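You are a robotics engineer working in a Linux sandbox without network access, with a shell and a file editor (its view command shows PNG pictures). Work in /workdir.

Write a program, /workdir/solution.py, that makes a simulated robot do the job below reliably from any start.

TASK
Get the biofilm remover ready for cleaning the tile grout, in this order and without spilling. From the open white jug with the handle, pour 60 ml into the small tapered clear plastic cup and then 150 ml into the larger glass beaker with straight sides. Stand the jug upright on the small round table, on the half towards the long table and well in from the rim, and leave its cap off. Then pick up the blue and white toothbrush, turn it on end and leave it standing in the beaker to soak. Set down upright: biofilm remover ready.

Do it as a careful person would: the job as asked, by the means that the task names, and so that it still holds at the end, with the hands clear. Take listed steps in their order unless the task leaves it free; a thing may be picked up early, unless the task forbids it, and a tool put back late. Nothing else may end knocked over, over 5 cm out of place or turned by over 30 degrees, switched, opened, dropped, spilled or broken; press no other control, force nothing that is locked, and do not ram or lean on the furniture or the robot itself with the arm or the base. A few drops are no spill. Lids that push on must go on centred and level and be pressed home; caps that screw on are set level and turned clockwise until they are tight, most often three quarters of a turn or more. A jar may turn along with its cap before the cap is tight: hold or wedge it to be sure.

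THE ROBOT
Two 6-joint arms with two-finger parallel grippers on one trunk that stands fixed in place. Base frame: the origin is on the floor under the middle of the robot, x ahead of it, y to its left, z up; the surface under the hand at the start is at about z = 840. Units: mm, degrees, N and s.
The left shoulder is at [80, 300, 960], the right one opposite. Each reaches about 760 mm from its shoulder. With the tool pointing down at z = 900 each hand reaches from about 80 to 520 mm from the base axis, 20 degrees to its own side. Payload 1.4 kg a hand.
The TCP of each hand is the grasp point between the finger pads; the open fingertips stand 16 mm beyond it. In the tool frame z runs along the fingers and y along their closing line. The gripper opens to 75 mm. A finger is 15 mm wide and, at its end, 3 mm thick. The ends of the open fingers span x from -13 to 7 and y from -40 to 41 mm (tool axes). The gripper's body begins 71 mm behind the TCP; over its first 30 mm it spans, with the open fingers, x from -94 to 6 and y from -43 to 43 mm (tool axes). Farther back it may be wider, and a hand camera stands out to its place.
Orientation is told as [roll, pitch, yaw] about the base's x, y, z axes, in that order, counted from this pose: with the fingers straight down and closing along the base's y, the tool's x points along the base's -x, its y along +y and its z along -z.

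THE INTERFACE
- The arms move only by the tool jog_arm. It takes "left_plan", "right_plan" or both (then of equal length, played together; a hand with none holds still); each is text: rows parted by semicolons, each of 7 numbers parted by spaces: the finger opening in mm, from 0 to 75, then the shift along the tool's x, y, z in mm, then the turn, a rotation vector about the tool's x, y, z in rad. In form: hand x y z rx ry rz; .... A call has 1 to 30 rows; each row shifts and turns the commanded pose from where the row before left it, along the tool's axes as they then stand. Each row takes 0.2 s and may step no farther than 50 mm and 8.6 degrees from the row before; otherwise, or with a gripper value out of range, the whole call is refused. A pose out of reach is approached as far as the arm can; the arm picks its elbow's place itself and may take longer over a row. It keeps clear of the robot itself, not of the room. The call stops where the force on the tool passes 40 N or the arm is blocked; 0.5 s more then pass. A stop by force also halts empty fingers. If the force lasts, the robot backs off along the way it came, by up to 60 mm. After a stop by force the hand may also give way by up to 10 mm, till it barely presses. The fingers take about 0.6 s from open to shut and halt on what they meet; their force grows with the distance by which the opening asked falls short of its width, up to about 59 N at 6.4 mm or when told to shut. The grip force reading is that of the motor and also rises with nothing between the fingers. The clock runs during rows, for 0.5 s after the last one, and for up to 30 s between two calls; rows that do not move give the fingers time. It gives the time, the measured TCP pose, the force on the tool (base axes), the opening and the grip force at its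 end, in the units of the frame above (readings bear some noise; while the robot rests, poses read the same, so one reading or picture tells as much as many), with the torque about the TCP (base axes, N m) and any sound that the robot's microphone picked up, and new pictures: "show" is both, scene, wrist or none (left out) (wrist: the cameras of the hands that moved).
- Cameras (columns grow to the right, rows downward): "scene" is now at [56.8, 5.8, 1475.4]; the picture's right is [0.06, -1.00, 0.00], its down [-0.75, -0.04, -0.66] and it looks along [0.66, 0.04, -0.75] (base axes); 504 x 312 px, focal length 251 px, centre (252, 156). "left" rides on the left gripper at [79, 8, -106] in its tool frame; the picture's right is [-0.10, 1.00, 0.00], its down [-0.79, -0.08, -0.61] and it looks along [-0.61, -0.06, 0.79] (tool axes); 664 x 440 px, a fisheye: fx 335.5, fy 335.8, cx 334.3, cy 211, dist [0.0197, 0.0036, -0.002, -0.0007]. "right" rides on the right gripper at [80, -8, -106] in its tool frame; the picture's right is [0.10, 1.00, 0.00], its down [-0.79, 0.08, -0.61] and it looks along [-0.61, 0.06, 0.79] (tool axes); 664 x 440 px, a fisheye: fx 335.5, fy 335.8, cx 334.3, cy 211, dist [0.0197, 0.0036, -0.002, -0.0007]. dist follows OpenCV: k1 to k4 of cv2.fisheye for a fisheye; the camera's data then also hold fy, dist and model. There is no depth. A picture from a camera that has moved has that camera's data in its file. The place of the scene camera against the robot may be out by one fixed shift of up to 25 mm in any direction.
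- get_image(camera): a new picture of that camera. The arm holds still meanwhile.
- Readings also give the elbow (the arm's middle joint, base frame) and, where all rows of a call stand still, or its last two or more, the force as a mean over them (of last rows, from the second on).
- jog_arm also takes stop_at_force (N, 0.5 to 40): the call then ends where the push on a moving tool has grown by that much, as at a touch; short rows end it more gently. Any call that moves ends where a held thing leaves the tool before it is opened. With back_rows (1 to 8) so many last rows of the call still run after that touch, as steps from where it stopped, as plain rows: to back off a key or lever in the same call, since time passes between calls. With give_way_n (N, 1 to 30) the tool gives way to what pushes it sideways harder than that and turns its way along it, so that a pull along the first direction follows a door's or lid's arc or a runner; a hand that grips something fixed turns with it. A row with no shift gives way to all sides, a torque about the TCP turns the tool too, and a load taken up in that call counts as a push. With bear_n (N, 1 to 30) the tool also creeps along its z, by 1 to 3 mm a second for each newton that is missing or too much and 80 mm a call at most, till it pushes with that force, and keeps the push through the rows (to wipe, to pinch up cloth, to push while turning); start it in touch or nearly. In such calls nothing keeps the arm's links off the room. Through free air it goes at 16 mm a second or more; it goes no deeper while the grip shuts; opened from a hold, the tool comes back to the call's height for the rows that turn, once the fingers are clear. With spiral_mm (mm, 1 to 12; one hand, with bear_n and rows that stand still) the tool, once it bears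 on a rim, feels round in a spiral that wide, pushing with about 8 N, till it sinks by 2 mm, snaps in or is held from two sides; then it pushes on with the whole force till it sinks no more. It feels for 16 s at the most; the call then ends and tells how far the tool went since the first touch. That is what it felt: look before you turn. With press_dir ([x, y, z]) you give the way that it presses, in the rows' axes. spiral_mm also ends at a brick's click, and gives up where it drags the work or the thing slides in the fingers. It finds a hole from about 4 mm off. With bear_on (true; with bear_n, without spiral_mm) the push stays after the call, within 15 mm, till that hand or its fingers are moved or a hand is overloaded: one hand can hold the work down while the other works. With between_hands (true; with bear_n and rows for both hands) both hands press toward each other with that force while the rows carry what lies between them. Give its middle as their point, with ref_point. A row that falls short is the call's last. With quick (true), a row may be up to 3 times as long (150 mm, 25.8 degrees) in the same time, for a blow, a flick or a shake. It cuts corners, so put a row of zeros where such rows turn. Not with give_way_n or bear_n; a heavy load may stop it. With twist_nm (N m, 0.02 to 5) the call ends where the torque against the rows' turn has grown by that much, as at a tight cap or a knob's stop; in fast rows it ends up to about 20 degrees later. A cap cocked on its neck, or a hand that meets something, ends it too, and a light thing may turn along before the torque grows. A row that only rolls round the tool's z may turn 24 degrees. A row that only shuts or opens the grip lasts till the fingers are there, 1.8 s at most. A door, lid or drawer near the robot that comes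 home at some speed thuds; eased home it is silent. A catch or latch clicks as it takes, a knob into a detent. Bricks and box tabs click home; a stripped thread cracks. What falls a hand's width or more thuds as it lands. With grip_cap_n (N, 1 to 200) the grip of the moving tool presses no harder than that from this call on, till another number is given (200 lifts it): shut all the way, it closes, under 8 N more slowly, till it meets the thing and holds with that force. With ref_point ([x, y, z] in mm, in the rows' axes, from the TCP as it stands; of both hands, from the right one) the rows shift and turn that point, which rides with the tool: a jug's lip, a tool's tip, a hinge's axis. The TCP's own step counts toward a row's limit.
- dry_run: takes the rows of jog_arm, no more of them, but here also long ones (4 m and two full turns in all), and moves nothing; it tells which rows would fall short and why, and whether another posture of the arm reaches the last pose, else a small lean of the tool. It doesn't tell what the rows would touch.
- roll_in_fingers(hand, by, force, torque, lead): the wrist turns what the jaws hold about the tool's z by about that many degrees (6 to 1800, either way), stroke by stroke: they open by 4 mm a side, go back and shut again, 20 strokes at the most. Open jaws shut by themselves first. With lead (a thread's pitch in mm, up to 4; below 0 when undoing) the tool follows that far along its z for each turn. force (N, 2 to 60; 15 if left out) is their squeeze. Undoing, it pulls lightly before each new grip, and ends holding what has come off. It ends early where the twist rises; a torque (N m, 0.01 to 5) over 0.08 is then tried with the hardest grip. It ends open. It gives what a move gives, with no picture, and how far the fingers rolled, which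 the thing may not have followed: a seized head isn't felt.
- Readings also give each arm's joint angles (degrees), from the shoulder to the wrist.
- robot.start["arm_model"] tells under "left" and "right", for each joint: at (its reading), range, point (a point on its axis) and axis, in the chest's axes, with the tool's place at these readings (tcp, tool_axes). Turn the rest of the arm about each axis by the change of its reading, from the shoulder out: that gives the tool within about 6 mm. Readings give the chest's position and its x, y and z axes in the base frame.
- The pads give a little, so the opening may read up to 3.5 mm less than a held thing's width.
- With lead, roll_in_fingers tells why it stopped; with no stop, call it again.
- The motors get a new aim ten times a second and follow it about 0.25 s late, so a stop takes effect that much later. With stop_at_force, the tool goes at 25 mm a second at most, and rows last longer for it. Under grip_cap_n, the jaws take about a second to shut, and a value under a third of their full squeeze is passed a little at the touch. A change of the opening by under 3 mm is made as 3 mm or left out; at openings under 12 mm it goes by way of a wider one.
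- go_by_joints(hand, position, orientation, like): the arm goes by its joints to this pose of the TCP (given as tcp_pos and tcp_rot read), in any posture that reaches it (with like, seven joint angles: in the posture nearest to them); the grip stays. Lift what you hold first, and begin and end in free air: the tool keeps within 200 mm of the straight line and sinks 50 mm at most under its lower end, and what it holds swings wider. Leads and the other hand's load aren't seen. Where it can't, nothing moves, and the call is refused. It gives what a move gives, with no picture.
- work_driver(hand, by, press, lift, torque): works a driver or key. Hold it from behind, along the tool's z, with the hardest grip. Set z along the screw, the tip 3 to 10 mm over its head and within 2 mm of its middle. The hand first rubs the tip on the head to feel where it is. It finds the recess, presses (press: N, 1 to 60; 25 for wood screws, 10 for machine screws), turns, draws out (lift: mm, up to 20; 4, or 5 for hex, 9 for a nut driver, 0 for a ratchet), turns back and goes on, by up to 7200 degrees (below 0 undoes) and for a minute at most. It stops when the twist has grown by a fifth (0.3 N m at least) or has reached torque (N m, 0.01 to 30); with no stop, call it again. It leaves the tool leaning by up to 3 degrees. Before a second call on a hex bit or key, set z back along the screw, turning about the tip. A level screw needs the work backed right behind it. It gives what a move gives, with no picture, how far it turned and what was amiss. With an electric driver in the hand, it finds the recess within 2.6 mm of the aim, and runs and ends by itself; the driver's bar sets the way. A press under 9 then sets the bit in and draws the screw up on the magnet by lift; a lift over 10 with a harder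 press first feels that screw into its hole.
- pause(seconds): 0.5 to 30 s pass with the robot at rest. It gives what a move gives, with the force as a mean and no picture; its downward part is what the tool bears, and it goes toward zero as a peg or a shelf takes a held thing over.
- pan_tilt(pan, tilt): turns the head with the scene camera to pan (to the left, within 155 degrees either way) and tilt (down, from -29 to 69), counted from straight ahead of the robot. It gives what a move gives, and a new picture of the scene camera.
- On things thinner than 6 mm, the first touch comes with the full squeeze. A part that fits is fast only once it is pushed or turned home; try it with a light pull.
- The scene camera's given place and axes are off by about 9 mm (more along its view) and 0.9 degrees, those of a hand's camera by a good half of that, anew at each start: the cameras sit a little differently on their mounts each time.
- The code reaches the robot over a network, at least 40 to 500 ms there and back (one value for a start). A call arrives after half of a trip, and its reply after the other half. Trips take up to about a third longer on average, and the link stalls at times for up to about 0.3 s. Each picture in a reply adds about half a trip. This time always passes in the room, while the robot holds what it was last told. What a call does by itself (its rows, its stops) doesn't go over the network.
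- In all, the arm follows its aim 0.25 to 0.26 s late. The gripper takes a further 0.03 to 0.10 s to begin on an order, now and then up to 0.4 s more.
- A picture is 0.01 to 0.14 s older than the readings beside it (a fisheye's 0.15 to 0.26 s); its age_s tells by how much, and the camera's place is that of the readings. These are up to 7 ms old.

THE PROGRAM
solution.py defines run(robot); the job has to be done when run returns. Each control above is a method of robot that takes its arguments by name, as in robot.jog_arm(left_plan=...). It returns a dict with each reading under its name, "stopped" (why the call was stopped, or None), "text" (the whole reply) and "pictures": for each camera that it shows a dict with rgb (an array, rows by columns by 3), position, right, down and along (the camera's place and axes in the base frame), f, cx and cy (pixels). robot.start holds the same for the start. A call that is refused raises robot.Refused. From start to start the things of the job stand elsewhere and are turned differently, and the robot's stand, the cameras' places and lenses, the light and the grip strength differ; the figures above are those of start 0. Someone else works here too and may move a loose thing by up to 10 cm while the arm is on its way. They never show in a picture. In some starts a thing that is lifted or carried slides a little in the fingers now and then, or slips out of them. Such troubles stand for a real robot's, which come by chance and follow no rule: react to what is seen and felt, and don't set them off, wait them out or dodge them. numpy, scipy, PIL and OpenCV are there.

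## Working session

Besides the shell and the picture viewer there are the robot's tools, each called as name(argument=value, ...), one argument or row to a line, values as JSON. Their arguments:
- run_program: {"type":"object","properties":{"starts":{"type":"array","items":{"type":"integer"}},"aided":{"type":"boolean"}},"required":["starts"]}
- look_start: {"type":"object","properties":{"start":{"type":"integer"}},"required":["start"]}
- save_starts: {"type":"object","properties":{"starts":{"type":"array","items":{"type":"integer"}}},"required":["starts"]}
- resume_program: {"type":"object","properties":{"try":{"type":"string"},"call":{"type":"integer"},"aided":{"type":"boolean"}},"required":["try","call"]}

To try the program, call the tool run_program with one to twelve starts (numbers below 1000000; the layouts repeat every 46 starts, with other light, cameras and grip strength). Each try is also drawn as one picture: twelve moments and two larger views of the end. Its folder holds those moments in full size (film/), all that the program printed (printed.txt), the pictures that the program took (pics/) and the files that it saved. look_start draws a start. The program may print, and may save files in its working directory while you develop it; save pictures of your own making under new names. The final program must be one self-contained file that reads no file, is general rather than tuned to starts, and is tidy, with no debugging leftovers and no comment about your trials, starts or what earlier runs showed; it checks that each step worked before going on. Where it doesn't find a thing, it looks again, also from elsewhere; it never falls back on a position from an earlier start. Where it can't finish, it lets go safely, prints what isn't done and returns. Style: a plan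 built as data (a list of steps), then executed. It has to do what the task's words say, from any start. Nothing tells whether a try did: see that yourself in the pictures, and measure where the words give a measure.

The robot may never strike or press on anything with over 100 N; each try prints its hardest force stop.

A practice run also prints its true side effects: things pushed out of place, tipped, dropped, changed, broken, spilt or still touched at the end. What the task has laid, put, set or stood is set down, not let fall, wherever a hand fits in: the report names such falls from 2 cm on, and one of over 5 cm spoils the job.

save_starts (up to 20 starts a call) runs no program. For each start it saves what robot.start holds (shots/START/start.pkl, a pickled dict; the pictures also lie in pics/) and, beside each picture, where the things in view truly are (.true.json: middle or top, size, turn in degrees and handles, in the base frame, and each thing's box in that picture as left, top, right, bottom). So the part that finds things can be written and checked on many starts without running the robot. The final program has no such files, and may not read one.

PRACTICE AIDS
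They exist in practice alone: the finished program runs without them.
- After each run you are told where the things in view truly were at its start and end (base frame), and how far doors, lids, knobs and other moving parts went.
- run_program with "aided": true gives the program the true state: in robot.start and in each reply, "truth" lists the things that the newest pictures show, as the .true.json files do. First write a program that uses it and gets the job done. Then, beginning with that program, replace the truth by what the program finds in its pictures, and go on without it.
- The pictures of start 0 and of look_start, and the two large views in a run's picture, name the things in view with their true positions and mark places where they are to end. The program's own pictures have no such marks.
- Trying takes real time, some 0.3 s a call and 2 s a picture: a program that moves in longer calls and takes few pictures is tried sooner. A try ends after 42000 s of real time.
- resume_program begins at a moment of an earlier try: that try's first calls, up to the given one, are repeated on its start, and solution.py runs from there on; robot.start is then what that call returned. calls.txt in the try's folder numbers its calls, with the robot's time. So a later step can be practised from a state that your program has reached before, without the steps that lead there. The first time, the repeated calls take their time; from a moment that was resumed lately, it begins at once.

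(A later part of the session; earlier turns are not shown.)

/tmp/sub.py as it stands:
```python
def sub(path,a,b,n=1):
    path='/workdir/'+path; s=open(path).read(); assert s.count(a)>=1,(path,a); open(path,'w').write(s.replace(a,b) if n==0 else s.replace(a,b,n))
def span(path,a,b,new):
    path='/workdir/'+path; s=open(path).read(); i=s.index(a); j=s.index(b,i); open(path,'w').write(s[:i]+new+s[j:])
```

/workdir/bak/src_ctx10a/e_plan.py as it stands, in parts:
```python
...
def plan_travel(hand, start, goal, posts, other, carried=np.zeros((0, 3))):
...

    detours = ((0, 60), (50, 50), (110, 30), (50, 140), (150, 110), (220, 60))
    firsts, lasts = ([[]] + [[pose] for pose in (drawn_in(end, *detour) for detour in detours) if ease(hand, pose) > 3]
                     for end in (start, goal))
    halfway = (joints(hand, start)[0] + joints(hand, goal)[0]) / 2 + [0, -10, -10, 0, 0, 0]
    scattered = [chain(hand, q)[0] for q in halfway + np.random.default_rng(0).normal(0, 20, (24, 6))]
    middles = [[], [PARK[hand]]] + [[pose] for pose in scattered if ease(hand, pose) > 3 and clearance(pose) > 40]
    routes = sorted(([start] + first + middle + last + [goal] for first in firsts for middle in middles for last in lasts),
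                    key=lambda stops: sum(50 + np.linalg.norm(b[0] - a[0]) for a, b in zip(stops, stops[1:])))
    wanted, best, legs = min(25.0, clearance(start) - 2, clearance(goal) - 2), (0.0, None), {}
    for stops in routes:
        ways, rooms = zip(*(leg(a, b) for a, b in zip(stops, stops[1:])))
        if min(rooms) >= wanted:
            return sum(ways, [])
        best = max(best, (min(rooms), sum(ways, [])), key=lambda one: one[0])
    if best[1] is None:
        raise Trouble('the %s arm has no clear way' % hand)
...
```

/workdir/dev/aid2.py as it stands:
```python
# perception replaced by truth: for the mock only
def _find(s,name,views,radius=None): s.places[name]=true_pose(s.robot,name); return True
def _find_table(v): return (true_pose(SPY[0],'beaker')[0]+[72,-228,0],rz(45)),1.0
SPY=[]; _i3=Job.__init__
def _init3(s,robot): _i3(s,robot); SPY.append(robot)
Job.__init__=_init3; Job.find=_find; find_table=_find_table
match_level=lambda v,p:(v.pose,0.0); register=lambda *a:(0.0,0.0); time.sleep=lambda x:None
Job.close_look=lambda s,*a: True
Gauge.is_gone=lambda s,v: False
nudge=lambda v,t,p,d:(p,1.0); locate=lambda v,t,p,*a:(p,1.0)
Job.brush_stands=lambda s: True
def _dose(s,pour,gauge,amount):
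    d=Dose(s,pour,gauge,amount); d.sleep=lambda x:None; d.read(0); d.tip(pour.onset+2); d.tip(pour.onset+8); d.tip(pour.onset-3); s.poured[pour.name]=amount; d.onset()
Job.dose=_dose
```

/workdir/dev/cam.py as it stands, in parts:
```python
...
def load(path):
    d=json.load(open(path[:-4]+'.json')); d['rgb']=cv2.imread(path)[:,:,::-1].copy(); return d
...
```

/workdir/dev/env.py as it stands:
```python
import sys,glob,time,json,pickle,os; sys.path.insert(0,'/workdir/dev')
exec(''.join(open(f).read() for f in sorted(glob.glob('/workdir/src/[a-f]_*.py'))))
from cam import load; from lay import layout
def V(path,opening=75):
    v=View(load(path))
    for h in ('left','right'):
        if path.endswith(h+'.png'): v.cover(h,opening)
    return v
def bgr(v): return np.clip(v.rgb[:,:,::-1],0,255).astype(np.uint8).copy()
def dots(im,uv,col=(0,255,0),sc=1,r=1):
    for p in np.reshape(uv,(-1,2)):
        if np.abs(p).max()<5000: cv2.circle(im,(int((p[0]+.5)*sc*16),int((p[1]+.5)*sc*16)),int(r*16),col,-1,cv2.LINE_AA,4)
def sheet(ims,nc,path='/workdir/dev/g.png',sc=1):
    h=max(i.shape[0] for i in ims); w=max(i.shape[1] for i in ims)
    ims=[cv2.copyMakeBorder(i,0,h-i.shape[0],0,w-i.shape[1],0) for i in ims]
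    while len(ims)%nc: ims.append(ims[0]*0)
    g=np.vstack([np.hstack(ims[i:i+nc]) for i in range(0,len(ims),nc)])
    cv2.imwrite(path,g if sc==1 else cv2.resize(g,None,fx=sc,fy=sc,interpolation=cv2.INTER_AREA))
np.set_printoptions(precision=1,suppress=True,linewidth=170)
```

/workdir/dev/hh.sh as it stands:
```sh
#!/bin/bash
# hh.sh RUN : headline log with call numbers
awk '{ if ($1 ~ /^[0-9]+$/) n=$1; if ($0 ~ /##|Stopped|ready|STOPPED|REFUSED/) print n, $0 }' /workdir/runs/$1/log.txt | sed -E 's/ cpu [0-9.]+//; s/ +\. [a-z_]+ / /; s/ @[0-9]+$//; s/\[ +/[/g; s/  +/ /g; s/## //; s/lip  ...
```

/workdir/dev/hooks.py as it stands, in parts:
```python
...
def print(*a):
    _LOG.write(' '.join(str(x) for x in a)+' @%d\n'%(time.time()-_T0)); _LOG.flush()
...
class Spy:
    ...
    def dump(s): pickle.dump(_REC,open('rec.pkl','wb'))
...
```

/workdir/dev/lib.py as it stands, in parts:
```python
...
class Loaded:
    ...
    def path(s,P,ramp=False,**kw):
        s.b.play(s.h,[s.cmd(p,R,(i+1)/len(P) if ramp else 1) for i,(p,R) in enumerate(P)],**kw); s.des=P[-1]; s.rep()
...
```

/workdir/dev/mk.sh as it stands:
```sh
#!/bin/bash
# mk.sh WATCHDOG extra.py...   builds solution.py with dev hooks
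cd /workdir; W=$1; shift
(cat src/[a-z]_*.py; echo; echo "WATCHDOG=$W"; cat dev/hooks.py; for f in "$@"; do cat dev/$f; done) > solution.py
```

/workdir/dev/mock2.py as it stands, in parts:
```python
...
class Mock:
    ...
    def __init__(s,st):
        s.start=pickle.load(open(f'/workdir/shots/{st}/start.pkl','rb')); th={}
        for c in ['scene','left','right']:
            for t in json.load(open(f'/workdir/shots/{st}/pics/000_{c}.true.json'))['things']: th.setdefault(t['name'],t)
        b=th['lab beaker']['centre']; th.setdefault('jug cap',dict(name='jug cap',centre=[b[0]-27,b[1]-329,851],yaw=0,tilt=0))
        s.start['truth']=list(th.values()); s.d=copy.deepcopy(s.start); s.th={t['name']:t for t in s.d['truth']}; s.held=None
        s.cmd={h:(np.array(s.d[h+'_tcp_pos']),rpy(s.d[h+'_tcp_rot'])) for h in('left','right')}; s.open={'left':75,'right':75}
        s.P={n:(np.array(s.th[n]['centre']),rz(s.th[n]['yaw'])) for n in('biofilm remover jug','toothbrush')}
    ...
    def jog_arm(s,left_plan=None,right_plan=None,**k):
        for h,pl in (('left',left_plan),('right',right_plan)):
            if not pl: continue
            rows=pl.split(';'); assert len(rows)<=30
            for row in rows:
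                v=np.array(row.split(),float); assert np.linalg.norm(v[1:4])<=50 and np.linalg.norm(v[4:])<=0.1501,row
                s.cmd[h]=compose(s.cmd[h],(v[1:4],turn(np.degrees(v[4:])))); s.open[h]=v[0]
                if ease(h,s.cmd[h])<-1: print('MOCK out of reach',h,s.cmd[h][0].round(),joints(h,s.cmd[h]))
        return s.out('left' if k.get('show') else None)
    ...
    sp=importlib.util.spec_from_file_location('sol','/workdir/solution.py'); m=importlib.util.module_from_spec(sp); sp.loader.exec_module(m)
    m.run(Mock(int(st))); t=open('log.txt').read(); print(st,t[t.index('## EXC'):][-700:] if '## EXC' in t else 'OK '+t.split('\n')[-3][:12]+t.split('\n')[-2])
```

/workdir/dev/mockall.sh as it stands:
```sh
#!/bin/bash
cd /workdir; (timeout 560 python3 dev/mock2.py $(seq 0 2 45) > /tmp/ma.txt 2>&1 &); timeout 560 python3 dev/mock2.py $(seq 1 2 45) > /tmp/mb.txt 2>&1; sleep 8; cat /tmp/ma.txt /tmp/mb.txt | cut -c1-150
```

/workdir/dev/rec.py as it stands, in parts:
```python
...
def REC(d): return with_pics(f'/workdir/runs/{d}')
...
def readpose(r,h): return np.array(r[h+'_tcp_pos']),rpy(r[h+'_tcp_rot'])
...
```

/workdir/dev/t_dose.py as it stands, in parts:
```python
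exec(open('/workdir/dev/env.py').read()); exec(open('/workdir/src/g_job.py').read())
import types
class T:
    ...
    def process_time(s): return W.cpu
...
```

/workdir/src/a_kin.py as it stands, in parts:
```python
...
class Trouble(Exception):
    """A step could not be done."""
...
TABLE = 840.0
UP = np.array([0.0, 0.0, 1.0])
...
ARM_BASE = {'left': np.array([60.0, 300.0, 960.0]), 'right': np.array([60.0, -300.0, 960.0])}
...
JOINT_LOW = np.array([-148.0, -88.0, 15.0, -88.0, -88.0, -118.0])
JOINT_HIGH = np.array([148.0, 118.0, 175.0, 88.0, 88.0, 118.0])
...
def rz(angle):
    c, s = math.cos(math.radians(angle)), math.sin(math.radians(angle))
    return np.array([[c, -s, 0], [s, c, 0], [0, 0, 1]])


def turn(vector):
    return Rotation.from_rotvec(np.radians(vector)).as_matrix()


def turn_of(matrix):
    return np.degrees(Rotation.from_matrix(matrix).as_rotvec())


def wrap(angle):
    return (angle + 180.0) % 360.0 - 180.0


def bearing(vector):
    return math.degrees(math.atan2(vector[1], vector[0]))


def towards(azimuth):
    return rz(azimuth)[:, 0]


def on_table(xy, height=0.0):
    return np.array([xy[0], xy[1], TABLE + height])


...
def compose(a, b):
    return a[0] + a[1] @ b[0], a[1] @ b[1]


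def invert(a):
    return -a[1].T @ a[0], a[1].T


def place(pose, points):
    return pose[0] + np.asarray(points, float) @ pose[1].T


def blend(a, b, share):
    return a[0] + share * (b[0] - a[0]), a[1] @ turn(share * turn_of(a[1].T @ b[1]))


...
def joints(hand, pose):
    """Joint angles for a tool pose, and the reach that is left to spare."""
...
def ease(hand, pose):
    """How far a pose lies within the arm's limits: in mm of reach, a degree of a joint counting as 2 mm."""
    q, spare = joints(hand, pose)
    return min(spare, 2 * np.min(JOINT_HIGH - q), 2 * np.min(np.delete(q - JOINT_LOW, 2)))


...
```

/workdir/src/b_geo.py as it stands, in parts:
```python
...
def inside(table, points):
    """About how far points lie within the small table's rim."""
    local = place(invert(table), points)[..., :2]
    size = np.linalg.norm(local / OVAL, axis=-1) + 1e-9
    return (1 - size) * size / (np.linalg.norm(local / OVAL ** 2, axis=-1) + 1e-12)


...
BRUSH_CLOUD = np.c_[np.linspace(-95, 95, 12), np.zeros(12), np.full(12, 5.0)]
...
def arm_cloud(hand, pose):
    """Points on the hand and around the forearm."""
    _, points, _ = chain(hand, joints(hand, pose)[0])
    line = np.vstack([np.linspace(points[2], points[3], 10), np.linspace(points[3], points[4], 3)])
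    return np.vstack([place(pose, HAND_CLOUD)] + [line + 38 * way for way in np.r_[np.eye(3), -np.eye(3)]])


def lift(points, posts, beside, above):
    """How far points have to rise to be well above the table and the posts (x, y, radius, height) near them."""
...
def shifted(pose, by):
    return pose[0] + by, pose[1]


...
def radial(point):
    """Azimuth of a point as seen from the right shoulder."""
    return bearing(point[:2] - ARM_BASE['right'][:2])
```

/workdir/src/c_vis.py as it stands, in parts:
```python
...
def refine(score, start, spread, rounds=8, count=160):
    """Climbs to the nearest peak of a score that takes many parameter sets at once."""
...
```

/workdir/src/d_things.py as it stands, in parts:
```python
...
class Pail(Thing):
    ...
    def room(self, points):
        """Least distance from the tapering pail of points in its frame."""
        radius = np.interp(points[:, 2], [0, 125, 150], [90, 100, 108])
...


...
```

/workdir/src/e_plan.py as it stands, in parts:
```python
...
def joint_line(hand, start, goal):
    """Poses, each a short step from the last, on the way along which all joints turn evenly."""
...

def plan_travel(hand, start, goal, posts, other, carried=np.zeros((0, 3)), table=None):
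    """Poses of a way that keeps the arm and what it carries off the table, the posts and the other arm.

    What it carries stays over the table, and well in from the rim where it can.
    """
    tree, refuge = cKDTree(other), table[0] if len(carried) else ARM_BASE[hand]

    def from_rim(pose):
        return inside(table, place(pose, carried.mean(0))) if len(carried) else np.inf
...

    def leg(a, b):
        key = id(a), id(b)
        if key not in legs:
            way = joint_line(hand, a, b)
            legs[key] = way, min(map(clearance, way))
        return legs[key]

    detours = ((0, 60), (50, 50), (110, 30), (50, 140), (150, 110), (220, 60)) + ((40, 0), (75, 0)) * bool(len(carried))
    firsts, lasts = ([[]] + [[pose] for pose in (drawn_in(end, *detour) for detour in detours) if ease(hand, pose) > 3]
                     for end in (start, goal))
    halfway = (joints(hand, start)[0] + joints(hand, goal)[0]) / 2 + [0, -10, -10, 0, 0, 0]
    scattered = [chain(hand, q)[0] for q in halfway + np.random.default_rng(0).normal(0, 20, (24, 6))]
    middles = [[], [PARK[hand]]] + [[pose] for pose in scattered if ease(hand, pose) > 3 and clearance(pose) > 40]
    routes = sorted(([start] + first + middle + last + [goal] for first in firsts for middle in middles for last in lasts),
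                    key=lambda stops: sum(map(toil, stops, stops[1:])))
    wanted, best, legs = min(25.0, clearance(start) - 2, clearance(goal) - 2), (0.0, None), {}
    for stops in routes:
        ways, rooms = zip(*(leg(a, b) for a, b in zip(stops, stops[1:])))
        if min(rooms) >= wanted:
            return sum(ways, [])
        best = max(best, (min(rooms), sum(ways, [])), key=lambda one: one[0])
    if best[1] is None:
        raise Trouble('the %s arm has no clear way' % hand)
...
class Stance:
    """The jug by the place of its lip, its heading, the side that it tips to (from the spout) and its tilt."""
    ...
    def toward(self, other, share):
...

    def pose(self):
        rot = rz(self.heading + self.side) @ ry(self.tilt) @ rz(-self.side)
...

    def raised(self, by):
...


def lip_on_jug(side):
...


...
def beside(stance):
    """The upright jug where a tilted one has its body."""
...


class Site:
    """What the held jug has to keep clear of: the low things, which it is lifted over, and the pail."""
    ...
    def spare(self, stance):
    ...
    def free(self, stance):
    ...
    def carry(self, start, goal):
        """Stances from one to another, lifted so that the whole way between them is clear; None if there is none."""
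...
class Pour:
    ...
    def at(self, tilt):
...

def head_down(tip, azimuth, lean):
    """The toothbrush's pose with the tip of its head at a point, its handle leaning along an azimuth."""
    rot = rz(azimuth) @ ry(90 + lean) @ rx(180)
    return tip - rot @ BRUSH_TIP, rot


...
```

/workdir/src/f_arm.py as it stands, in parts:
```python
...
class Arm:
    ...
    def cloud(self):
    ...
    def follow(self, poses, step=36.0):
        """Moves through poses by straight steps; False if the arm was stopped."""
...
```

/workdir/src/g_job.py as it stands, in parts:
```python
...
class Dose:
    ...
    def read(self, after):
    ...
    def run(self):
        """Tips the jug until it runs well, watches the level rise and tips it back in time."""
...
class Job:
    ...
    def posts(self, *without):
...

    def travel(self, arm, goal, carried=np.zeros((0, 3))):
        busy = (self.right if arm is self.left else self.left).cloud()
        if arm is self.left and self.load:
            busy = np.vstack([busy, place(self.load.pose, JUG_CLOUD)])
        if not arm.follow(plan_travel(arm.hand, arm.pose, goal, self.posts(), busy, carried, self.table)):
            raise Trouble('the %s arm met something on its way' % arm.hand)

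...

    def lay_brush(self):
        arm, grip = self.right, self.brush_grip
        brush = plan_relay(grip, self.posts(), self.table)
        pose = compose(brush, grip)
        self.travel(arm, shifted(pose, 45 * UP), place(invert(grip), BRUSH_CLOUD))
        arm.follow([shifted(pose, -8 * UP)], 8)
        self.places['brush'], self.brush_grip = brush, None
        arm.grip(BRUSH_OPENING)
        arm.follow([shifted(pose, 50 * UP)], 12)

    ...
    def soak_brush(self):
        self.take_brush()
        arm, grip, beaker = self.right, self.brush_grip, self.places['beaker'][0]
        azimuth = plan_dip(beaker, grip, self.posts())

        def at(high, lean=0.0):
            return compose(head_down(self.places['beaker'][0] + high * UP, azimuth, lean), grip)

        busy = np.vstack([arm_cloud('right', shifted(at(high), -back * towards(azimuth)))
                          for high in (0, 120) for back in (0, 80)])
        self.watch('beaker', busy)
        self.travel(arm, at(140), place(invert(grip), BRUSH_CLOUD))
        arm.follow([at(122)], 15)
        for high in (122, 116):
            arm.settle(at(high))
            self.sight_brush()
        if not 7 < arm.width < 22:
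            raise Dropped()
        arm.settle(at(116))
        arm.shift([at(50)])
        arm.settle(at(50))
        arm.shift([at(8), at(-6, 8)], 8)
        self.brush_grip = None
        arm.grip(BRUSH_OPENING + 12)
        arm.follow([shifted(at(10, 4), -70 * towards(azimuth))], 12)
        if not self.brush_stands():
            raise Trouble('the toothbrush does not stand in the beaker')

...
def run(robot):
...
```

```bash
cd /workdir; cat > /tmp/e.py <<'E'
exec(open('/tmp/sub.py').read())
sub('dev/mock2.py',"""                if ease(h,s.cmd[h])<-1:""","""                if h=='right' and s.held and s.held[0][0]=='t': s.path.append((id(s.held),compose(s.cmd[h],s.held[1])[0])); s.keep.append(s.held)
                if ease(h,s.cmd[h])<-1:""")
sub('dev/mock2.py',"s.held=None\n        s.cmd","s.held=None; s.path=[]; s.keep=[]; s.table=(on_table(b)+[72,-228,0],rz(45))\n        s.cmd")
sub('dev/mock2.py',"m.run(Mock(int(st))); t=open('log.txt').read(); print(st,","""mk=Mock(int(st)); m.run(mk); t=open('log.txt').read(); ids=list(dict.fromkeys(i for i,_ in mk.path)); txt=''
    for i in ids:
        P=np.array([p for j,p in mk.path if j==i]); P=P[np.r_[True,np.linalg.norm(np.diff(P,axis=0),axis=1)>9]]; txt+=' | '+' '.join('%d'%x for x in m.inside(mk.table,P)[::2])+' h%d'%(P[:,2].max()-840)
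    print(st,txt,""")
sub('dev/mock2.py',"'OK '+t.split('\\n')[-3][:12]+t.split('\\n')[-2])","'OK '+t.split('\\n')[-3][:4])")
E
python3 /tmp/e.py; dev/mk.sh 3000 aid2.py log1.py; time dev/mockall.sh
```

```text
0  | 19 18 17 59 88 103 97 95 109 119 124 h194 | 122 119 117 97 87 75 64 52 40 51 75 83 75 53 37 37 37 h234 OK Biof
2  | 20 19 18 -3 -37 -4 6 -4 -35 -78 -127 -176 -224 h202 | 17 16 15 15 25 33 39 43 45 44 53 72 89 102 111 117 118 102 h373 | 80 79 77 89 96 98 95 88 7
4  | 20 19 18 4 18 49 56 36 -5 -57 -113 -167 -217 h196 | 18 17 16 16 28 39 48 55 60 62 61 56 47 33 63 87 106 120 129 131 128 118 102 81 h595 | 80 79 7
6  | 20 19 18 -3 -37 -4 6 -4 -35 -78 -127 -176 -224 h202 | 17 16 15 15 25 33 39 43 45 44 53 72 89 102 111 117 118 102 h373 | 80 79 77 89 96 98 95 88 7
8  | 42 42 42 42 64 85 102 117 130 138 144 144 139 127 163 195 223 243 245 231 207 177 142 h604 | 122 119 117 117 145 171 195 215 228 229 216 194 167 
10  | 19 18 18 32 45 57 68 77 83 94 109 120 126 123 113 96 96 h345 | 94 92 90 124 148 156 149 134 118 104 92 115 176 252 231 172 112 56 31 31 31 h372 
12  | 19 18 18 18 58 83 90 76 91 102 109 h174 | 110 107 105 134 159 178 182 173 156 139 124 111 175 256 215 153 84 15 15 15 15 15 h365 OK Biof
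14  | 20 19 18 -3 -37 -4 6 -4 -35 -78 -127 -176 -224 h202 | 17 16 15 15 25 33 39 43 45 44 53 72 89 102 111 117 118 102 h373 | 80 79 77 98 116 128 134 
16  | 72 72 73 39 67 77 64 30 -14 -64 -114 -163 h185 | 73 74 74 39 67 77 66 34 -9 -59 -110 -160 h241 OK 182 
18  | 19 18 18 18 58 83 90 76 91 102 109 h174 | 110 107 105 134 159 178 182 173 156 139 124 111 175 256 215 153 84 15 15 15 15 15 h365 OK Biof
20  | 19 18 17 -1 -30 7 27 24 0 -41 -89 -138 -186 h202 | 17 15 14 -5 -35 4 24 21 -6 -51 -102 -155 -206 h258 OK 159 
22  | 42 41 41 75 86 66 22 -33 -90 -145 h196 | 40 40 39 39 62 82 100 116 129 117 h185 | 96 94 92 100 106 110 111 109 120 139 145 138 121 98 68 57 35 2
24  | 19 18 18 18 58 81 82 82 95 104 110 h165 | 109 107 106 123 138 150 155 168 198 230 262 292 262 220 167 106 42 9 9 9 h294 OK Biof
26  | 28 27 27 27 65 87 91 73 93 109 120 h188 | 122 119 117 141 161 171 167 153 136 120 106 96 160 232 227 166 97 27 27 27 27 27 h371 OK Biof
28  | 19 18 18 18 58 83 90 76 91 102 109 h174 | 110 107 105 134 159 178 182 173 156 139 124 111 175 256 215 153 84 15 15 15 15 15 h365 OK Biof
30  | 19 18 17 17 64 94 103 86 102 114 122 h194 | 122 119 117 139 160 176 184 182 171 154 132 115 95 64 25 25 25 25 h410 OK Biof
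32  | 20 19 18 -3 -37 -4 6 -4 -35 -78 -127 -176 -224 h202 | 17 16 15 15 25 33 39 43 45 44 53 72 89 102 111 117 118 102 h373 | 80 79 77 88 95 98 96 90 
34  | 71 72 72 72 71 63 53 43 32 32 32 32 32 h294 OK Biof
36  | 30 29 29 40 45 81 106 111 h155 | 110 108 106 130 149 161 164 157 143 123 99 71 78 76 67 51 27 27 27 27 h442 OK Biof
38  | 23 22 21 21 46 68 87 104 117 128 134 136 132 121 157 188 215 235 239 227 204 175 142 h598 | 122 119 117 117 136 154 170 180 182 175 161 143 119 
40  | 19 18 18 4 -20 25 53 55 28 -17 -70 -124 -176 -225 h196 | 17 16 15 0 -25 19 45 47 22 -21 -72 -125 -177 -225 h258 | 14 13 12 12 20 28 34 39 40 39 
42  | 88 88 88 88 92 h126 | 110 108 106 131 152 165 168 161 146 125 99 89 94 91 82 67 39 19 19 19 h444 OK Biof
44  | 19 18 17 17 64 94 103 86 102 114 122 h194 | 122 119 117 139 160 176 184 182 171 154 132 115 95 64 25 25 25 25 h410 OK Biof
1  | 19 18 17 17 28 38 47 57 65 73 79 99 115 128 135 135 127 111 h332 | 110 108 106 135 156 163 158 147 134 122 112 104 167 242 259 181 124 62 30 29 2
3  | 19 18 18 27 27 39 61 70 h156 | 67 64 62 83 100 114 123 125 120 110 94 88 88 79 61 22 22 22 22 h430 OK Biof
5  | 43 43 42 42 76 90 80 78 97 113 124 h184 | 122 119 117 100 88 75 62 49 36 47 74 83 74 50 34 33 33 33 h295 OK Biof
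7  | 30 29 28 28 64 91 108 113 h126 | 110 107 105 133 160 180 185 174 156 138 122 110 174 251 219 159 93 25 25 25 25 25 h369 OK Biof
9  | 20 19 18 29 29 48 85 108 68 h153 | 67 64 62 82 99 112 120 121 117 107 92 87 89 81 58 25 25 25 25 h416 OK Biof
11  | 26 25 24 32 32 66 89 97 h163 | 96 94 92 116 133 142 143 135 121 102 77 71 80 82 78 68 41 22 22 22 h464 OK Biof
13  | 41 40 40 40 50 54 88 110 111 h156 | 110 108 106 131 148 155 153 145 135 125 116 108 137 206 266 199 148 92 29 29 29 29 29 h385 OK Biof
15  | 20 19 18 -3 -37 -4 6 -4 -35 -78 -127 -176 -224 h202 | 17 16 15 15 25 33 39 43 45 44 53 72 89 102 111 117 118 102 h373 | 80 79 77 98 116 128 134 
17  | 62 62 61 98 107 79 27 -32 -92 -149 -202 h185 | 61 60 60 97 104 70 13 -50 -113 -173 h241 OK 170 
19  | 19 18 18 4 -20 25 53 55 28 -17 -70 -124 -176 -225 h197 | 17 16 15 0 -25 19 45 47 22 -21 -72 -125 -177 -225 h258 | 14 13 12 12 20 28 34 39 40 39 
21  | 46 45 45 83 100 85 43 -11 -68 -124 -177 h185 | 44 44 43 43 57 67 71 67 57 39 58 76 92 105 115 h217 | 113 109 106 117 127 136 143 146 143 134 120
23  | 44 43 43 43 81 100 94 93 113 124 h191 | 122 119 117 140 160 172 170 158 141 125 111 100 127 192 299 200 134 64 29 29 29 29 h371 OK Biof
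25  | 25 24 23 23 42 60 76 91 103 113 120 122 119 131 161 188 211 226 227 211 185 152 115 h608 | 113 109 106 130 152 172 187 192 187 174 155 133 122 9
27  | 34 33 32 32 52 69 85 99 111 120 125 125 115 149 177 203 223 231 222 200 170 134 h611 | 113 109 106 130 152 172 187 192 188 174 155 133 119 90 49
29  | 19 18 18 27 27 39 61 70 h156 | 67 64 62 83 100 114 123 125 120 110 94 88 88 79 61 22 22 22 22 h430 OK Biof
31  | 19 18 17 -1 -30 7 27 24 0 -41 -89 -138 -186 h202 | 17 15 14 -5 -35 4 24 21 -6 -51 -102 -155 -206 h258 OK 176 
33  | 19 18 17 -1 -30 7 27 24 0 -41 -89 -138 -186 h202 | 17 15 14 14 53 75 78 61 85 104 119 h245 | 122 119 117 136 152 166 174 177 173 164 149 131 108
35  | 33 32 31 31 82 90 96 96 h126 | 94 92 90 116 140 157 167 168 159 144 123 99 103 95 76 48 31 31 31 h431 OK Biof
37  | 37 36 36 36 54 71 86 99 110 118 132 152 165 170 164 149 127 h354 | 113 109 106 129 151 171 187 194 190 176 155 131 122 99 66 25 25 25 25 h434 OK
39  | 19 18 17 -1 -30 7 27 24 0 -41 -89 -138 -186 h202 | 17 15 14 14 53 75 78 61 85 104 119 h245 | 122 119 117 136 152 166 174 177 173 164 149 131 108
41  | 19 18 18 43 63 76 80 88 104 110 105 90 68 h353 | 67 64 62 83 100 114 123 125 120 110 94 91 100 101 95 46 22 22 22 h430 OK Biof
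43  | 39 39 38 38 43 43 40 32 21 23 40 56 70 81 h165 | 80 79 77 100 118 130 135 133 123 108 88 64 77 85 86 81 52 27 27 27 h431 OK Biof
45  | 45 44 44 48 44 34 72 99 89 h133 | 67 64 62 93 127 160 188 196 183 162 141 124 192 295 202 142 74 42 25 25 25 h364 OK Biof
real	8m44.502s
user	8m27.473s
sys	0m1.293s
```

```bash
cd /workdir; cat > /tmp/e.py <<'E'
exec(open('/tmp/sub.py').read())
span('src/e_plan.py','def plan_travel(','    def leg(a, b):','''def clearance_of(cloud, posts, tree):
    """Least distance of points from the table, the posts and the other arm's points."""
    return min(room(cloud, posts), cloud[:, 2].min() - TABLE, tree.query(cloud, distance_upper_bound=60)[0].min() - 15)


def plan_travel(hand, start, goal, posts, other):
    """Poses of a way that keeps the arm off the table, the posts and the other arm."""
    tree = cKDTree(other)

    def clearance(pose):
        return clearance_of(arm_cloud(hand, pose), posts, tree)

    def drawn_in(pose, back, up):
        return shifted(pose, up * UP + back * towards(bearing(ARM_BASE[hand] - pose[0])))

''')
sub('src/e_plan.py'," + ((40, 0), (75, 0)) * bool(len(carried))","")
sub('src/e_plan.py',"key=lambda stops: sum(map(toil, stops, stops[1:])))","key=lambda stops: sum(50 + np.linalg.norm(b[0] - a[0]) for a, b in zip(stops, stops[1:])))")
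sub('src/g_job.py',"self.posts(), busy, carried, self.table)):","self.posts(), busy)):")
sub('src/g_job.py',"def travel(self, arm, goal, carried=np.zeros((0, 3))):","def travel(self, arm, goal):")
sub('src/g_job.py',"self.travel(arm, at(140), place(invert(grip), BRUSH_CLOUD))","self.carry_brush(at(140))")
sub('src/g_job.py',"self.travel(arm, shifted(pose, 45 * UP), place(invert(grip), BRUSH_CLOUD))","self.carry_brush(shifted(pose, 45 * UP))")
sub('src/g_job.py',"    def lay_brush(self):",'''    def carry_brush(self, goal):
        if not self.right.follow(plan_brush_way(self.right.pose, goal, self.brush_grip, self.posts(), self.left.cloud(), self.table)):
            raise Trouble('the toothbrush met something on its way')

    def lay_brush(self):''')
sub('src/e_plan.py',"def head_down(",'''def plan_brush_way(start, goal, grip, posts, other, table):
    """Poses of a clear way for the hand with the toothbrush, which stays low and well within the table's rim."""
    tree, brush, line = cKDTree(other), place(invert(grip), BRUSH_CLOUD), [start] + joint_line('right', start, goal)

    def way(bends, count):
        """The straight way bent by half a wave and a whole one, with the hand turning early or late."""
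        for share in np.linspace(0, 1, count):
            half, whole = math.sin(math.pi * share), math.sin(2 * math.pi * share)
            along = np.clip(share + half * bends[6], 0, 0.9999) * (len(line) - 1)
            rot = turn(half * bends[7:]) @ blend(line[int(along)], line[int(along) + 1], along % 1)[1]
            yield blend(start, goal, share)[0] + half * bends[:3] + whole * bends[3:6], rot

    def clearance(pose):
        return min(clearance_of(np.vstack([arm_cloud('right', pose), place(pose, brush)]), posts, tree),
                   3 * ease('right', pose))

    def merit(bends):
        poses = list(way(bends, 15))
        middles = np.array([place(pose, brush.mean(0)) for pose in poses])
        risk = np.maximum(0, 110 - inside(table, middles)) ** 2 / 50 + (middles[:, 2] - TABLE) / 2
        return (-sum(max(0.0, 30 - clearance(pose)) ** 2 for pose in poses[1:-1]) / 2 - risk.mean()
                - np.linalg.norm(np.diff(middles, axis=0), axis=1).sum() / 10 - np.abs(bends[7:]).sum() / 3)

    spread = [50, 50, 40, 25, 25, 20, 0.15, 10, 10, 10]
    for high in (40, 140, 260):
        bends = refine(lambda sets: np.array([merit(one) for one in sets]), np.r_[0, 0, high, np.zeros(7)], spread, 7, 64)[0]
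        poses = list(way(bends, 25))
        if min(map(clearance, poses)) > min(18.0, clearance(start) - 3, clearance(goal) - 3):
            return poses[1:]
    raise Trouble('the toothbrush has no clear way')


def head_down(''')
E
python3 /tmp/e.py; grep -n "def ease" -B22 -A8 src/a_kin.py | sed -n 1,60p
```

```text
117-    return (centre + rot @ WRIST_TO_TCP, rot), points, axes
118-
119-
120-def joints(hand, pose):
121-    """Joint angles for a tool pose, and the reach that is left to spare."""
122-    centre = pose[0] - pose[1] @ WRIST_TO_TCP - ARM_BASE[hand]
123-    yaw = bearing(centre)
124-    m = rz(-yaw) @ pose[1]
125-    slope = math.degrees(math.atan2(m[0, 2], m[2, 2]))
126-    slope += 360 * (slope < -60)
127-    out = math.hypot(centre[0], centre[1]) - SHOULDER - WRIST * math.sin(math.radians(slope))
128-    high = centre[2] - WRIST * math.cos(math.radians(slope))
129-    span = math.hypot(out, high)
130-    bend = math.acos(min(1.0, max(-1.0, (span ** 2 - UPPER_ARM ** 2 - FOREARM ** 2) / (2 * UPPER_ARM * FOREARM))))
131-    lean = math.degrees(math.atan2(out, high)
132-                        - math.atan2(FOREARM * math.sin(bend), UPPER_ARM + FOREARM * math.cos(bend)))
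133-    elbow = math.degrees(bend) + ELBOW_OFFSET
134-    swing = math.degrees(math.asin(min(1.0, max(-1.0, -m[1, 2]))))
135-    roll = math.degrees(math.atan2(m[1, 0], m[1, 1]))
136-    return np.array([yaw, lean, elbow, slope - lean - elbow, swing, roll]), UPPER_ARM + FOREARM - span
137-
138-
139:def ease(hand, pose):
140-    """How far a pose lies within the arm's limits: in mm of reach, a degree of a joint counting as 2 mm."""
141-    q, spare = joints(hand, pose)
142-    return min(spare, 2 * np.min(JOINT_HIGH - q), 2 * np.min(np.delete(q - JOINT_LOW, 2)))
143-
144-
145-def give(hand, q, centre_of_mass):
146-    """Degrees by which each joint yields to one newton hanging at a point of the tool."""
147-    pose, points, axes = chain(hand, q)
```

```bash
cd /workdir; cat > dev/dumpway.py <<'E'
_ways=[]
def plan_brush_way(start,goal,*a):
    _ways.append((start,goal)+a); pickle.dump(_ways,open('ways.pkl','wb')); return joint_line('right',start,goal)
E
dev/mk.sh 3000 aid2.py log1.py dumpway.py; time dev/mockall.sh | awk '{print $1, $(NF-1), $NF}' | tr '\n' ';'
```

```text
1 OK Biof;3 OK Biof;5 OK Biof;7 OK Biof;9 OK Biof;11 OK Biof;13 OK Biof;15 OK Biof;17 OK Biof;19 OK Biof;21 OK Biof;23 OK Biof;25 OK Biof;27 OK Biof;29 OK Biof;31 OK Biof;33 OK Biof;35 OK Biof;37 OK Biof;39 OK Biof;41 OK Biof;43 OK Biof;45 OK Biof;
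real	6m18.479s
user	6m3.029s
sys	0m1.182s
```

```bash
cd /workdir; sleep 20; cat /tmp/ma.txt | awk '{print $1, $(NF-1), $NF}' | tr '\n' ';'; cat > dev/t_way.py <<'E'
exec(open('/workdir/dev/env.py').read())
W={}
for st in range(46):
    try: W[st]=pickle.load(open(f'/tmp/mock{st}/ways.pkl','rb'))
    except Exception: pass
def one(st):
    txt='%d'%st
    for a in W[st]:
        start,goal,grip,posts,other,table=a; t=time.process_time(); br=place(invert(grip),BRUSH_CLOUD); tree=cKDTree(other)
        try: w=plan_brush_way(*a)
        except Trouble as e: txt+=' | NO WAY'; continue
        M=np.array([place(p,br.mean(0)) for p in [start]+w]); I=inside(table,M)
        cl=[clearance_of(np.vstack([arm_cloud('right',p),place(p,br)]),posts,tree) for p in w]
        txt+=' | '+' '.join('%d'%x for x in I[::4])+' h%d c%d e%d %.0fs'%(M[:,2].max()-TABLE,min(cl),min(ease('right',p) for p in w),time.process_time()-t)
    return txt
if __name__=='__main__':
    from multiprocessing import Pool
    sel=[int(a) for a in sys.argv[1:]] or sorted(W)
    with Pool(2) as p: print('\n'.join(p.map(one,sel,1)))
E
time OMP_NUM_THREADS=1 OPENBLAS_NUM_THREADS=1 timeout 560 python3 dev/t_way.py 0 1 2 3 8 10 16 17 19 20 22 25 34 37 42 45
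```

```text
0 | 17 81 105 108 110 117 124 h50 c27 e23 5s | 117 116 110 106 113 97 24 h234 c27 e31 5s
1 | 17 26 45 81 116 126 111 h110 c30 e28 5s | 106 129 125 108 91 71 24 h234 c28 e32 5s
2 | 18 13 17 44 68 79 81 h92 c23 e27 4s | 77 100 104 91 79 67 24 h234 c30 e36 4s
3 | 18 17 33 64 92 93 68 h68 c22 e13 6s | 62 101 108 89 74 67 23 h234 c27 e15 6s
8 | 42 57 66 90 121 138 124 h93 c21 e28 5s | 117 119 119 111 89 64 24 h234 c27 e34 4s
10 | 18 31 36 49 70 87 96 h114 c30 e39 6s | 90 107 119 116 98 71 24 h245 c30 e28 6s
16 | 73 75 68 69 86 106 124 h71 c24 e28 4s | 117 107 98 94 86 64 24 h234 c25 e40 4s
17 | 61 48 64 113 154 147 115 h81 c29 e44 6s | 106 123 122 105 87 73 24 h234 c27 e44 5s
19 | 18 21 30 57 89 104 96 h86 c26 e39 5s | 90 122 131 115 92 71 24 h234 c28 e34 5s
20 | 17 17 38 76 108 120 124 h60 c22 e23 4s | 117 149 157 125 77 51 24 h234 c30 e29 4s
22 | 41 29 42 83 122 125 97 h108 c27 e36 4s | 92 106 104 90 78 65 24 h234 c28 e37 5s
25 | 23 50 67 93 122 130 115 h81 c25 e31 7s | 106 144 148 112 77 64 24 h234 c25 e35 4s
34 | 72 24 18 57 96 86 24 h287 c15 e16 5s
37 | 36 79 90 95 106 118 115 h75 c30 e26 3s | 106 122 117 98 88 76 24 h234 c27 e26 4s
42 | 88 108 119 122 121 117 111 h65 c28 e20 5s | 106 132 129 100 75 64 23 h234 c24 e29 4s
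45 | 44 49 59 87 112 108 68 h69 c19 e30 5s | 62 108 120 104 81 64 24 h234 c31 e26 4s
real	1m17.792s
user	2m29.317s
sys	0m0.170s
```

```bash
cd /workdir; dev/hh.sh 027_start34 150 | grep -v READ | head -32; cat > /tmp/a.py <<'E'
exec(open('/workdir/dev/rec.py').read())
R=REC('027_start34')
for r in R:
    if 78<=r['n']<=92: print(r['n'],r['call'],'/'.join(r['stack'][-4:]),r.get('right_tcp_pos'),r.get('grip') and r['grip'][0])
r=[x for x in R if x['n']==82][0]; print({k:place(invert(r['table']),v[0])[:2] for k,v in r['places'].items()})
E
python3 /tmp/a.py
```

```text
 survey ()
10 take_jug ()
37 pour ('cup', 60.0)
40 WATCH cup az 130 dist 348 high 192
40 PLAN cup side 90 heading -16 lip z 154 onset 76.3 grip [-15.9 -5.7 127.4]
53 LIP cup at [-19.3 -15.2 167.9] err [-5.4 7.2 2. ] tilt 49.1 true 49.6 turn err [-0.9 -3.8 -0.3]
56 LIP cup at [-20.1 -11.5 160.1] err [-4.2 6.2 2. ] tilt 49.4 true 49.3 turn err [-1.3 -2.9 -0.8]
59 LIP cup at [-20.5 -4.3 133.5] err [-2.5 6.1 2.2] tilt 69.9 true 69.2 turn err [-1.6 -2.8 -1.4]
65 TIP 73.8 got 77.0 true 75.1 lip [-12.4 12.6 133.4]
68 TIP 78.8 got 80.9 true 80.2 lip [-14.9 10.9 130.4]
70 TIP 70.9 got 72.9 true 73.1 lip [-12.6 8.3 137.7]
74 TIP 76.9 got 78.0 true 77.3 lip [-16.8 8.4 145.9]
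77 TIP 68.0 got 68.8 true 69.3 lip [-9.6 7.7 139.5]
82 TROUBLE there is no way back from the pour
82 TROUBLE there is no way back from the pour
98 pour ('beaker', 150.0)
116 WATCH beaker az 110 dist 215 high 116
116 PLAN beaker side 90 heading 19 lip z 121 onset 78.4 grip [-11.6 -4.2 112.3]
129 LIP beaker at [14. 0.7 189.1] err [-4.4 5.2 19.2] tilt 45.4 true 44.1 turn err [-0.2 -4. 0.1]
132 LIP beaker at [2.8 -4.6 167.2] err [-1.7 2.7 3.4] tilt 44.6 true 42.9 turn err [-1.1 -2.3 -0.3]
135 LIP beaker at [0.9 0.3 154.8] err [-2.1 4.4 1.6] tilt 66.0 true 65.2 turn err [-0.2 -1.9 -0.3]
141 TIP 70.1 got 70.2 true 69.2 lip [-2.3 3.3 111.3]
143 TIP 74.2 got 74.4 true 73.9 lip [-2.8 1.6 117. ]
145 TIP 78.4 got 78.9 true 78.2 lip [-4.6 1.9 117.1]
148 TIP 81.7 got 82.0 true 81.2 lip [-2.7 1.3 120.8]
151 TIP 83.1 got 83.1 true 82.2 lip [-2.2 -0.1 127.1]
155 TIP 84.0 got 84.1 true 83.1 lip [-3.2 0.4 125.9]
158 TIP 74.1 got 74.1 true 73.3 lip [-0.1 1.3 125.1]
171 stand_jug ()
188 take_brush ()
199 soak_brush ()
202 WATCH beaker az 154 dist 271 high 167
78 get_image dose/g/read/picture None [-15.1  -5.  142.9]
79 get_image dose/g/read/picture None [-15.1  -5.  142.9]
80 get_image dose/g/read/picture None [-15.1  -5.  142.9]
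81 go_by_joints bring/_move2/move/jump [684.6, -22.2, 1004.2] [-15.1  -5.  142.9]
82 get_image carry/g/see_load/picture None [-15.1  -5.  142.9]
83 go_by_joints set_down/_move2/move/jump [675.4, -67.8, 1032.9] [-14.6  -5.3 142.3]
84 go_by_joints set_down/_move2/move/jump [670.2, -71.0, 1013.9] [-14.6  -5.3 142.3]
85 go_by_joints set_down/_move2/move/jump [668.5, -71.6, 1012.0] [-14.6  -5.3 142.3]
86 go_by_joints set_down/_move2/move/jump [668.3, -69.2, 996.6] [-14.6  -5.3 142.3]
87 go_by_joints set_down/_move2/move/jump [667.9, -68.6, 994.2] [-14.6  -5.3 142.3]
88 go_by_joints attempt/put_down/set_down/jump [667.8, -67.1, 994.6] [-14.6  -5.3 142.3]
89 jog_arm set_down/leave_jug/grip/play [667.7, -66.4, 994.5] [-14.6  -5.3 142.3]
90 jog_arm set_down/leave_jug/follow/play [571.8, -35.9, 1021.0] None
91 jog_arm survey/travel/follow/play [571.0, -36.5, 1019.5] None
92 jog_arm survey/travel/follow/play [250.6, -531.5, 1031.6] None
{'pail': array([  92.3, -108.5]), 'brush': array([ 38.6, 162.6]), 'cap': array([-143.2,    0.2]), 'beaker': array([119.3, 202. ]), 'cup': array([206. ,  95.1])}
```

```bash
cd /workdir; cat > /tmp/a.py <<'E'
exec(open('/workdir/dev/rec.py').read())
R=REC('027_start34'); r=[x for x in R if x['n']==82][0]; r0=[x for x in R if x['n']==81][0]
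site=Site(r['places'],r['grip']); tool=(np.array(r0['right_tcp_pos'])+r['fix']['right'][0],readpose(r0,'right')[1]@r['fix']['right'][1]); jug=compose(tool,invert(r['grip']))
print('offset',r['fix']['right'][0],turn_of(r['fix']['right'][1]))
lip=place(jug,lip_on_jug(90)); axis=jug[1]@towards(180); st=Stance(lip,wrap(bearing(axis)-180),90,math.degrees(math.acos(jug[1][2,2])))
print(st.lip-r['places']['cup'][0],st.heading,st.tilt,'spare',site.spare(st),'free',site.free(st))
ahead=radial(st.lip); goals=[beside(st)]
for back in (130,180,80,230):
    for swing in (0,-12,12):
        l=ARM_BASE['right']+rz(swing)@(st.lip-back*towards(ahead)-ARM_BASE['right']); goals.append(Stance(l,0.5*(st.heading+ahead),90,0.0))
for g in goals[:6]:
    legs=3; fine=[st.toward(g,s) for s in np.linspace(0,1,13)]; fine=[s.raised(TABLE-place(s.pose(),site.cloud)[:,2].min()) for s in fine]
    lifts=[max(38.0,lift(place(s.pose(),site.cloud),site.low,22.,28.)) for s in fine]
    way=[fine[k].raised(max(lifts[max(0,k-4):k+5])) for k in range(0,13,4)]
    print([int(w.lip[2]-TABLE) for w in way],[int(site.spare(w)) for w in way],[int(site.free(w)) for w in way],site.carry(st,g) is not None)
print(JOINT_LOW,JOINT_HIGH,joints('right',tool))
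E
python3 /tmp/a.py
```

```text
offset [-2.1 12.4 -5.7] [ 2.6 -0.4 -2.9]
[-11.8  -1.  176.5] -15.786287190639882 46.12860694974417 spare -1.9555523437792317 free 16.875128318633315
[206, 235, 237, 241] [-7, 11, 34, 56] [14, 17, 23, 21] False
[206, 235, 315, 319] [-7, 48, 75, 117] [14, 34, 57, 101] False
[206, 235, 237, 234] [-7, 59, 110, 96] [14, 3, 2, 13] False
[230, 298, 315, 319] [-12, 21, 62, 83] [12, 63, 141, 228] False
[206, 235, 237, 241] [-7, 64, 96, 95] [14, 44, 86, 129] False
[206, 235, 237, 234] [-7, 74, 103, 89] [14, 15, 30, 61] False
[-148.  -88.   15.  -88.  -88. -118.] [148. 118. 175.  88.  88. 118.] (array([ 38. ,  80. ,  13.8,   3.9,  56.7, -41.4]), -5.414686759938604)
```

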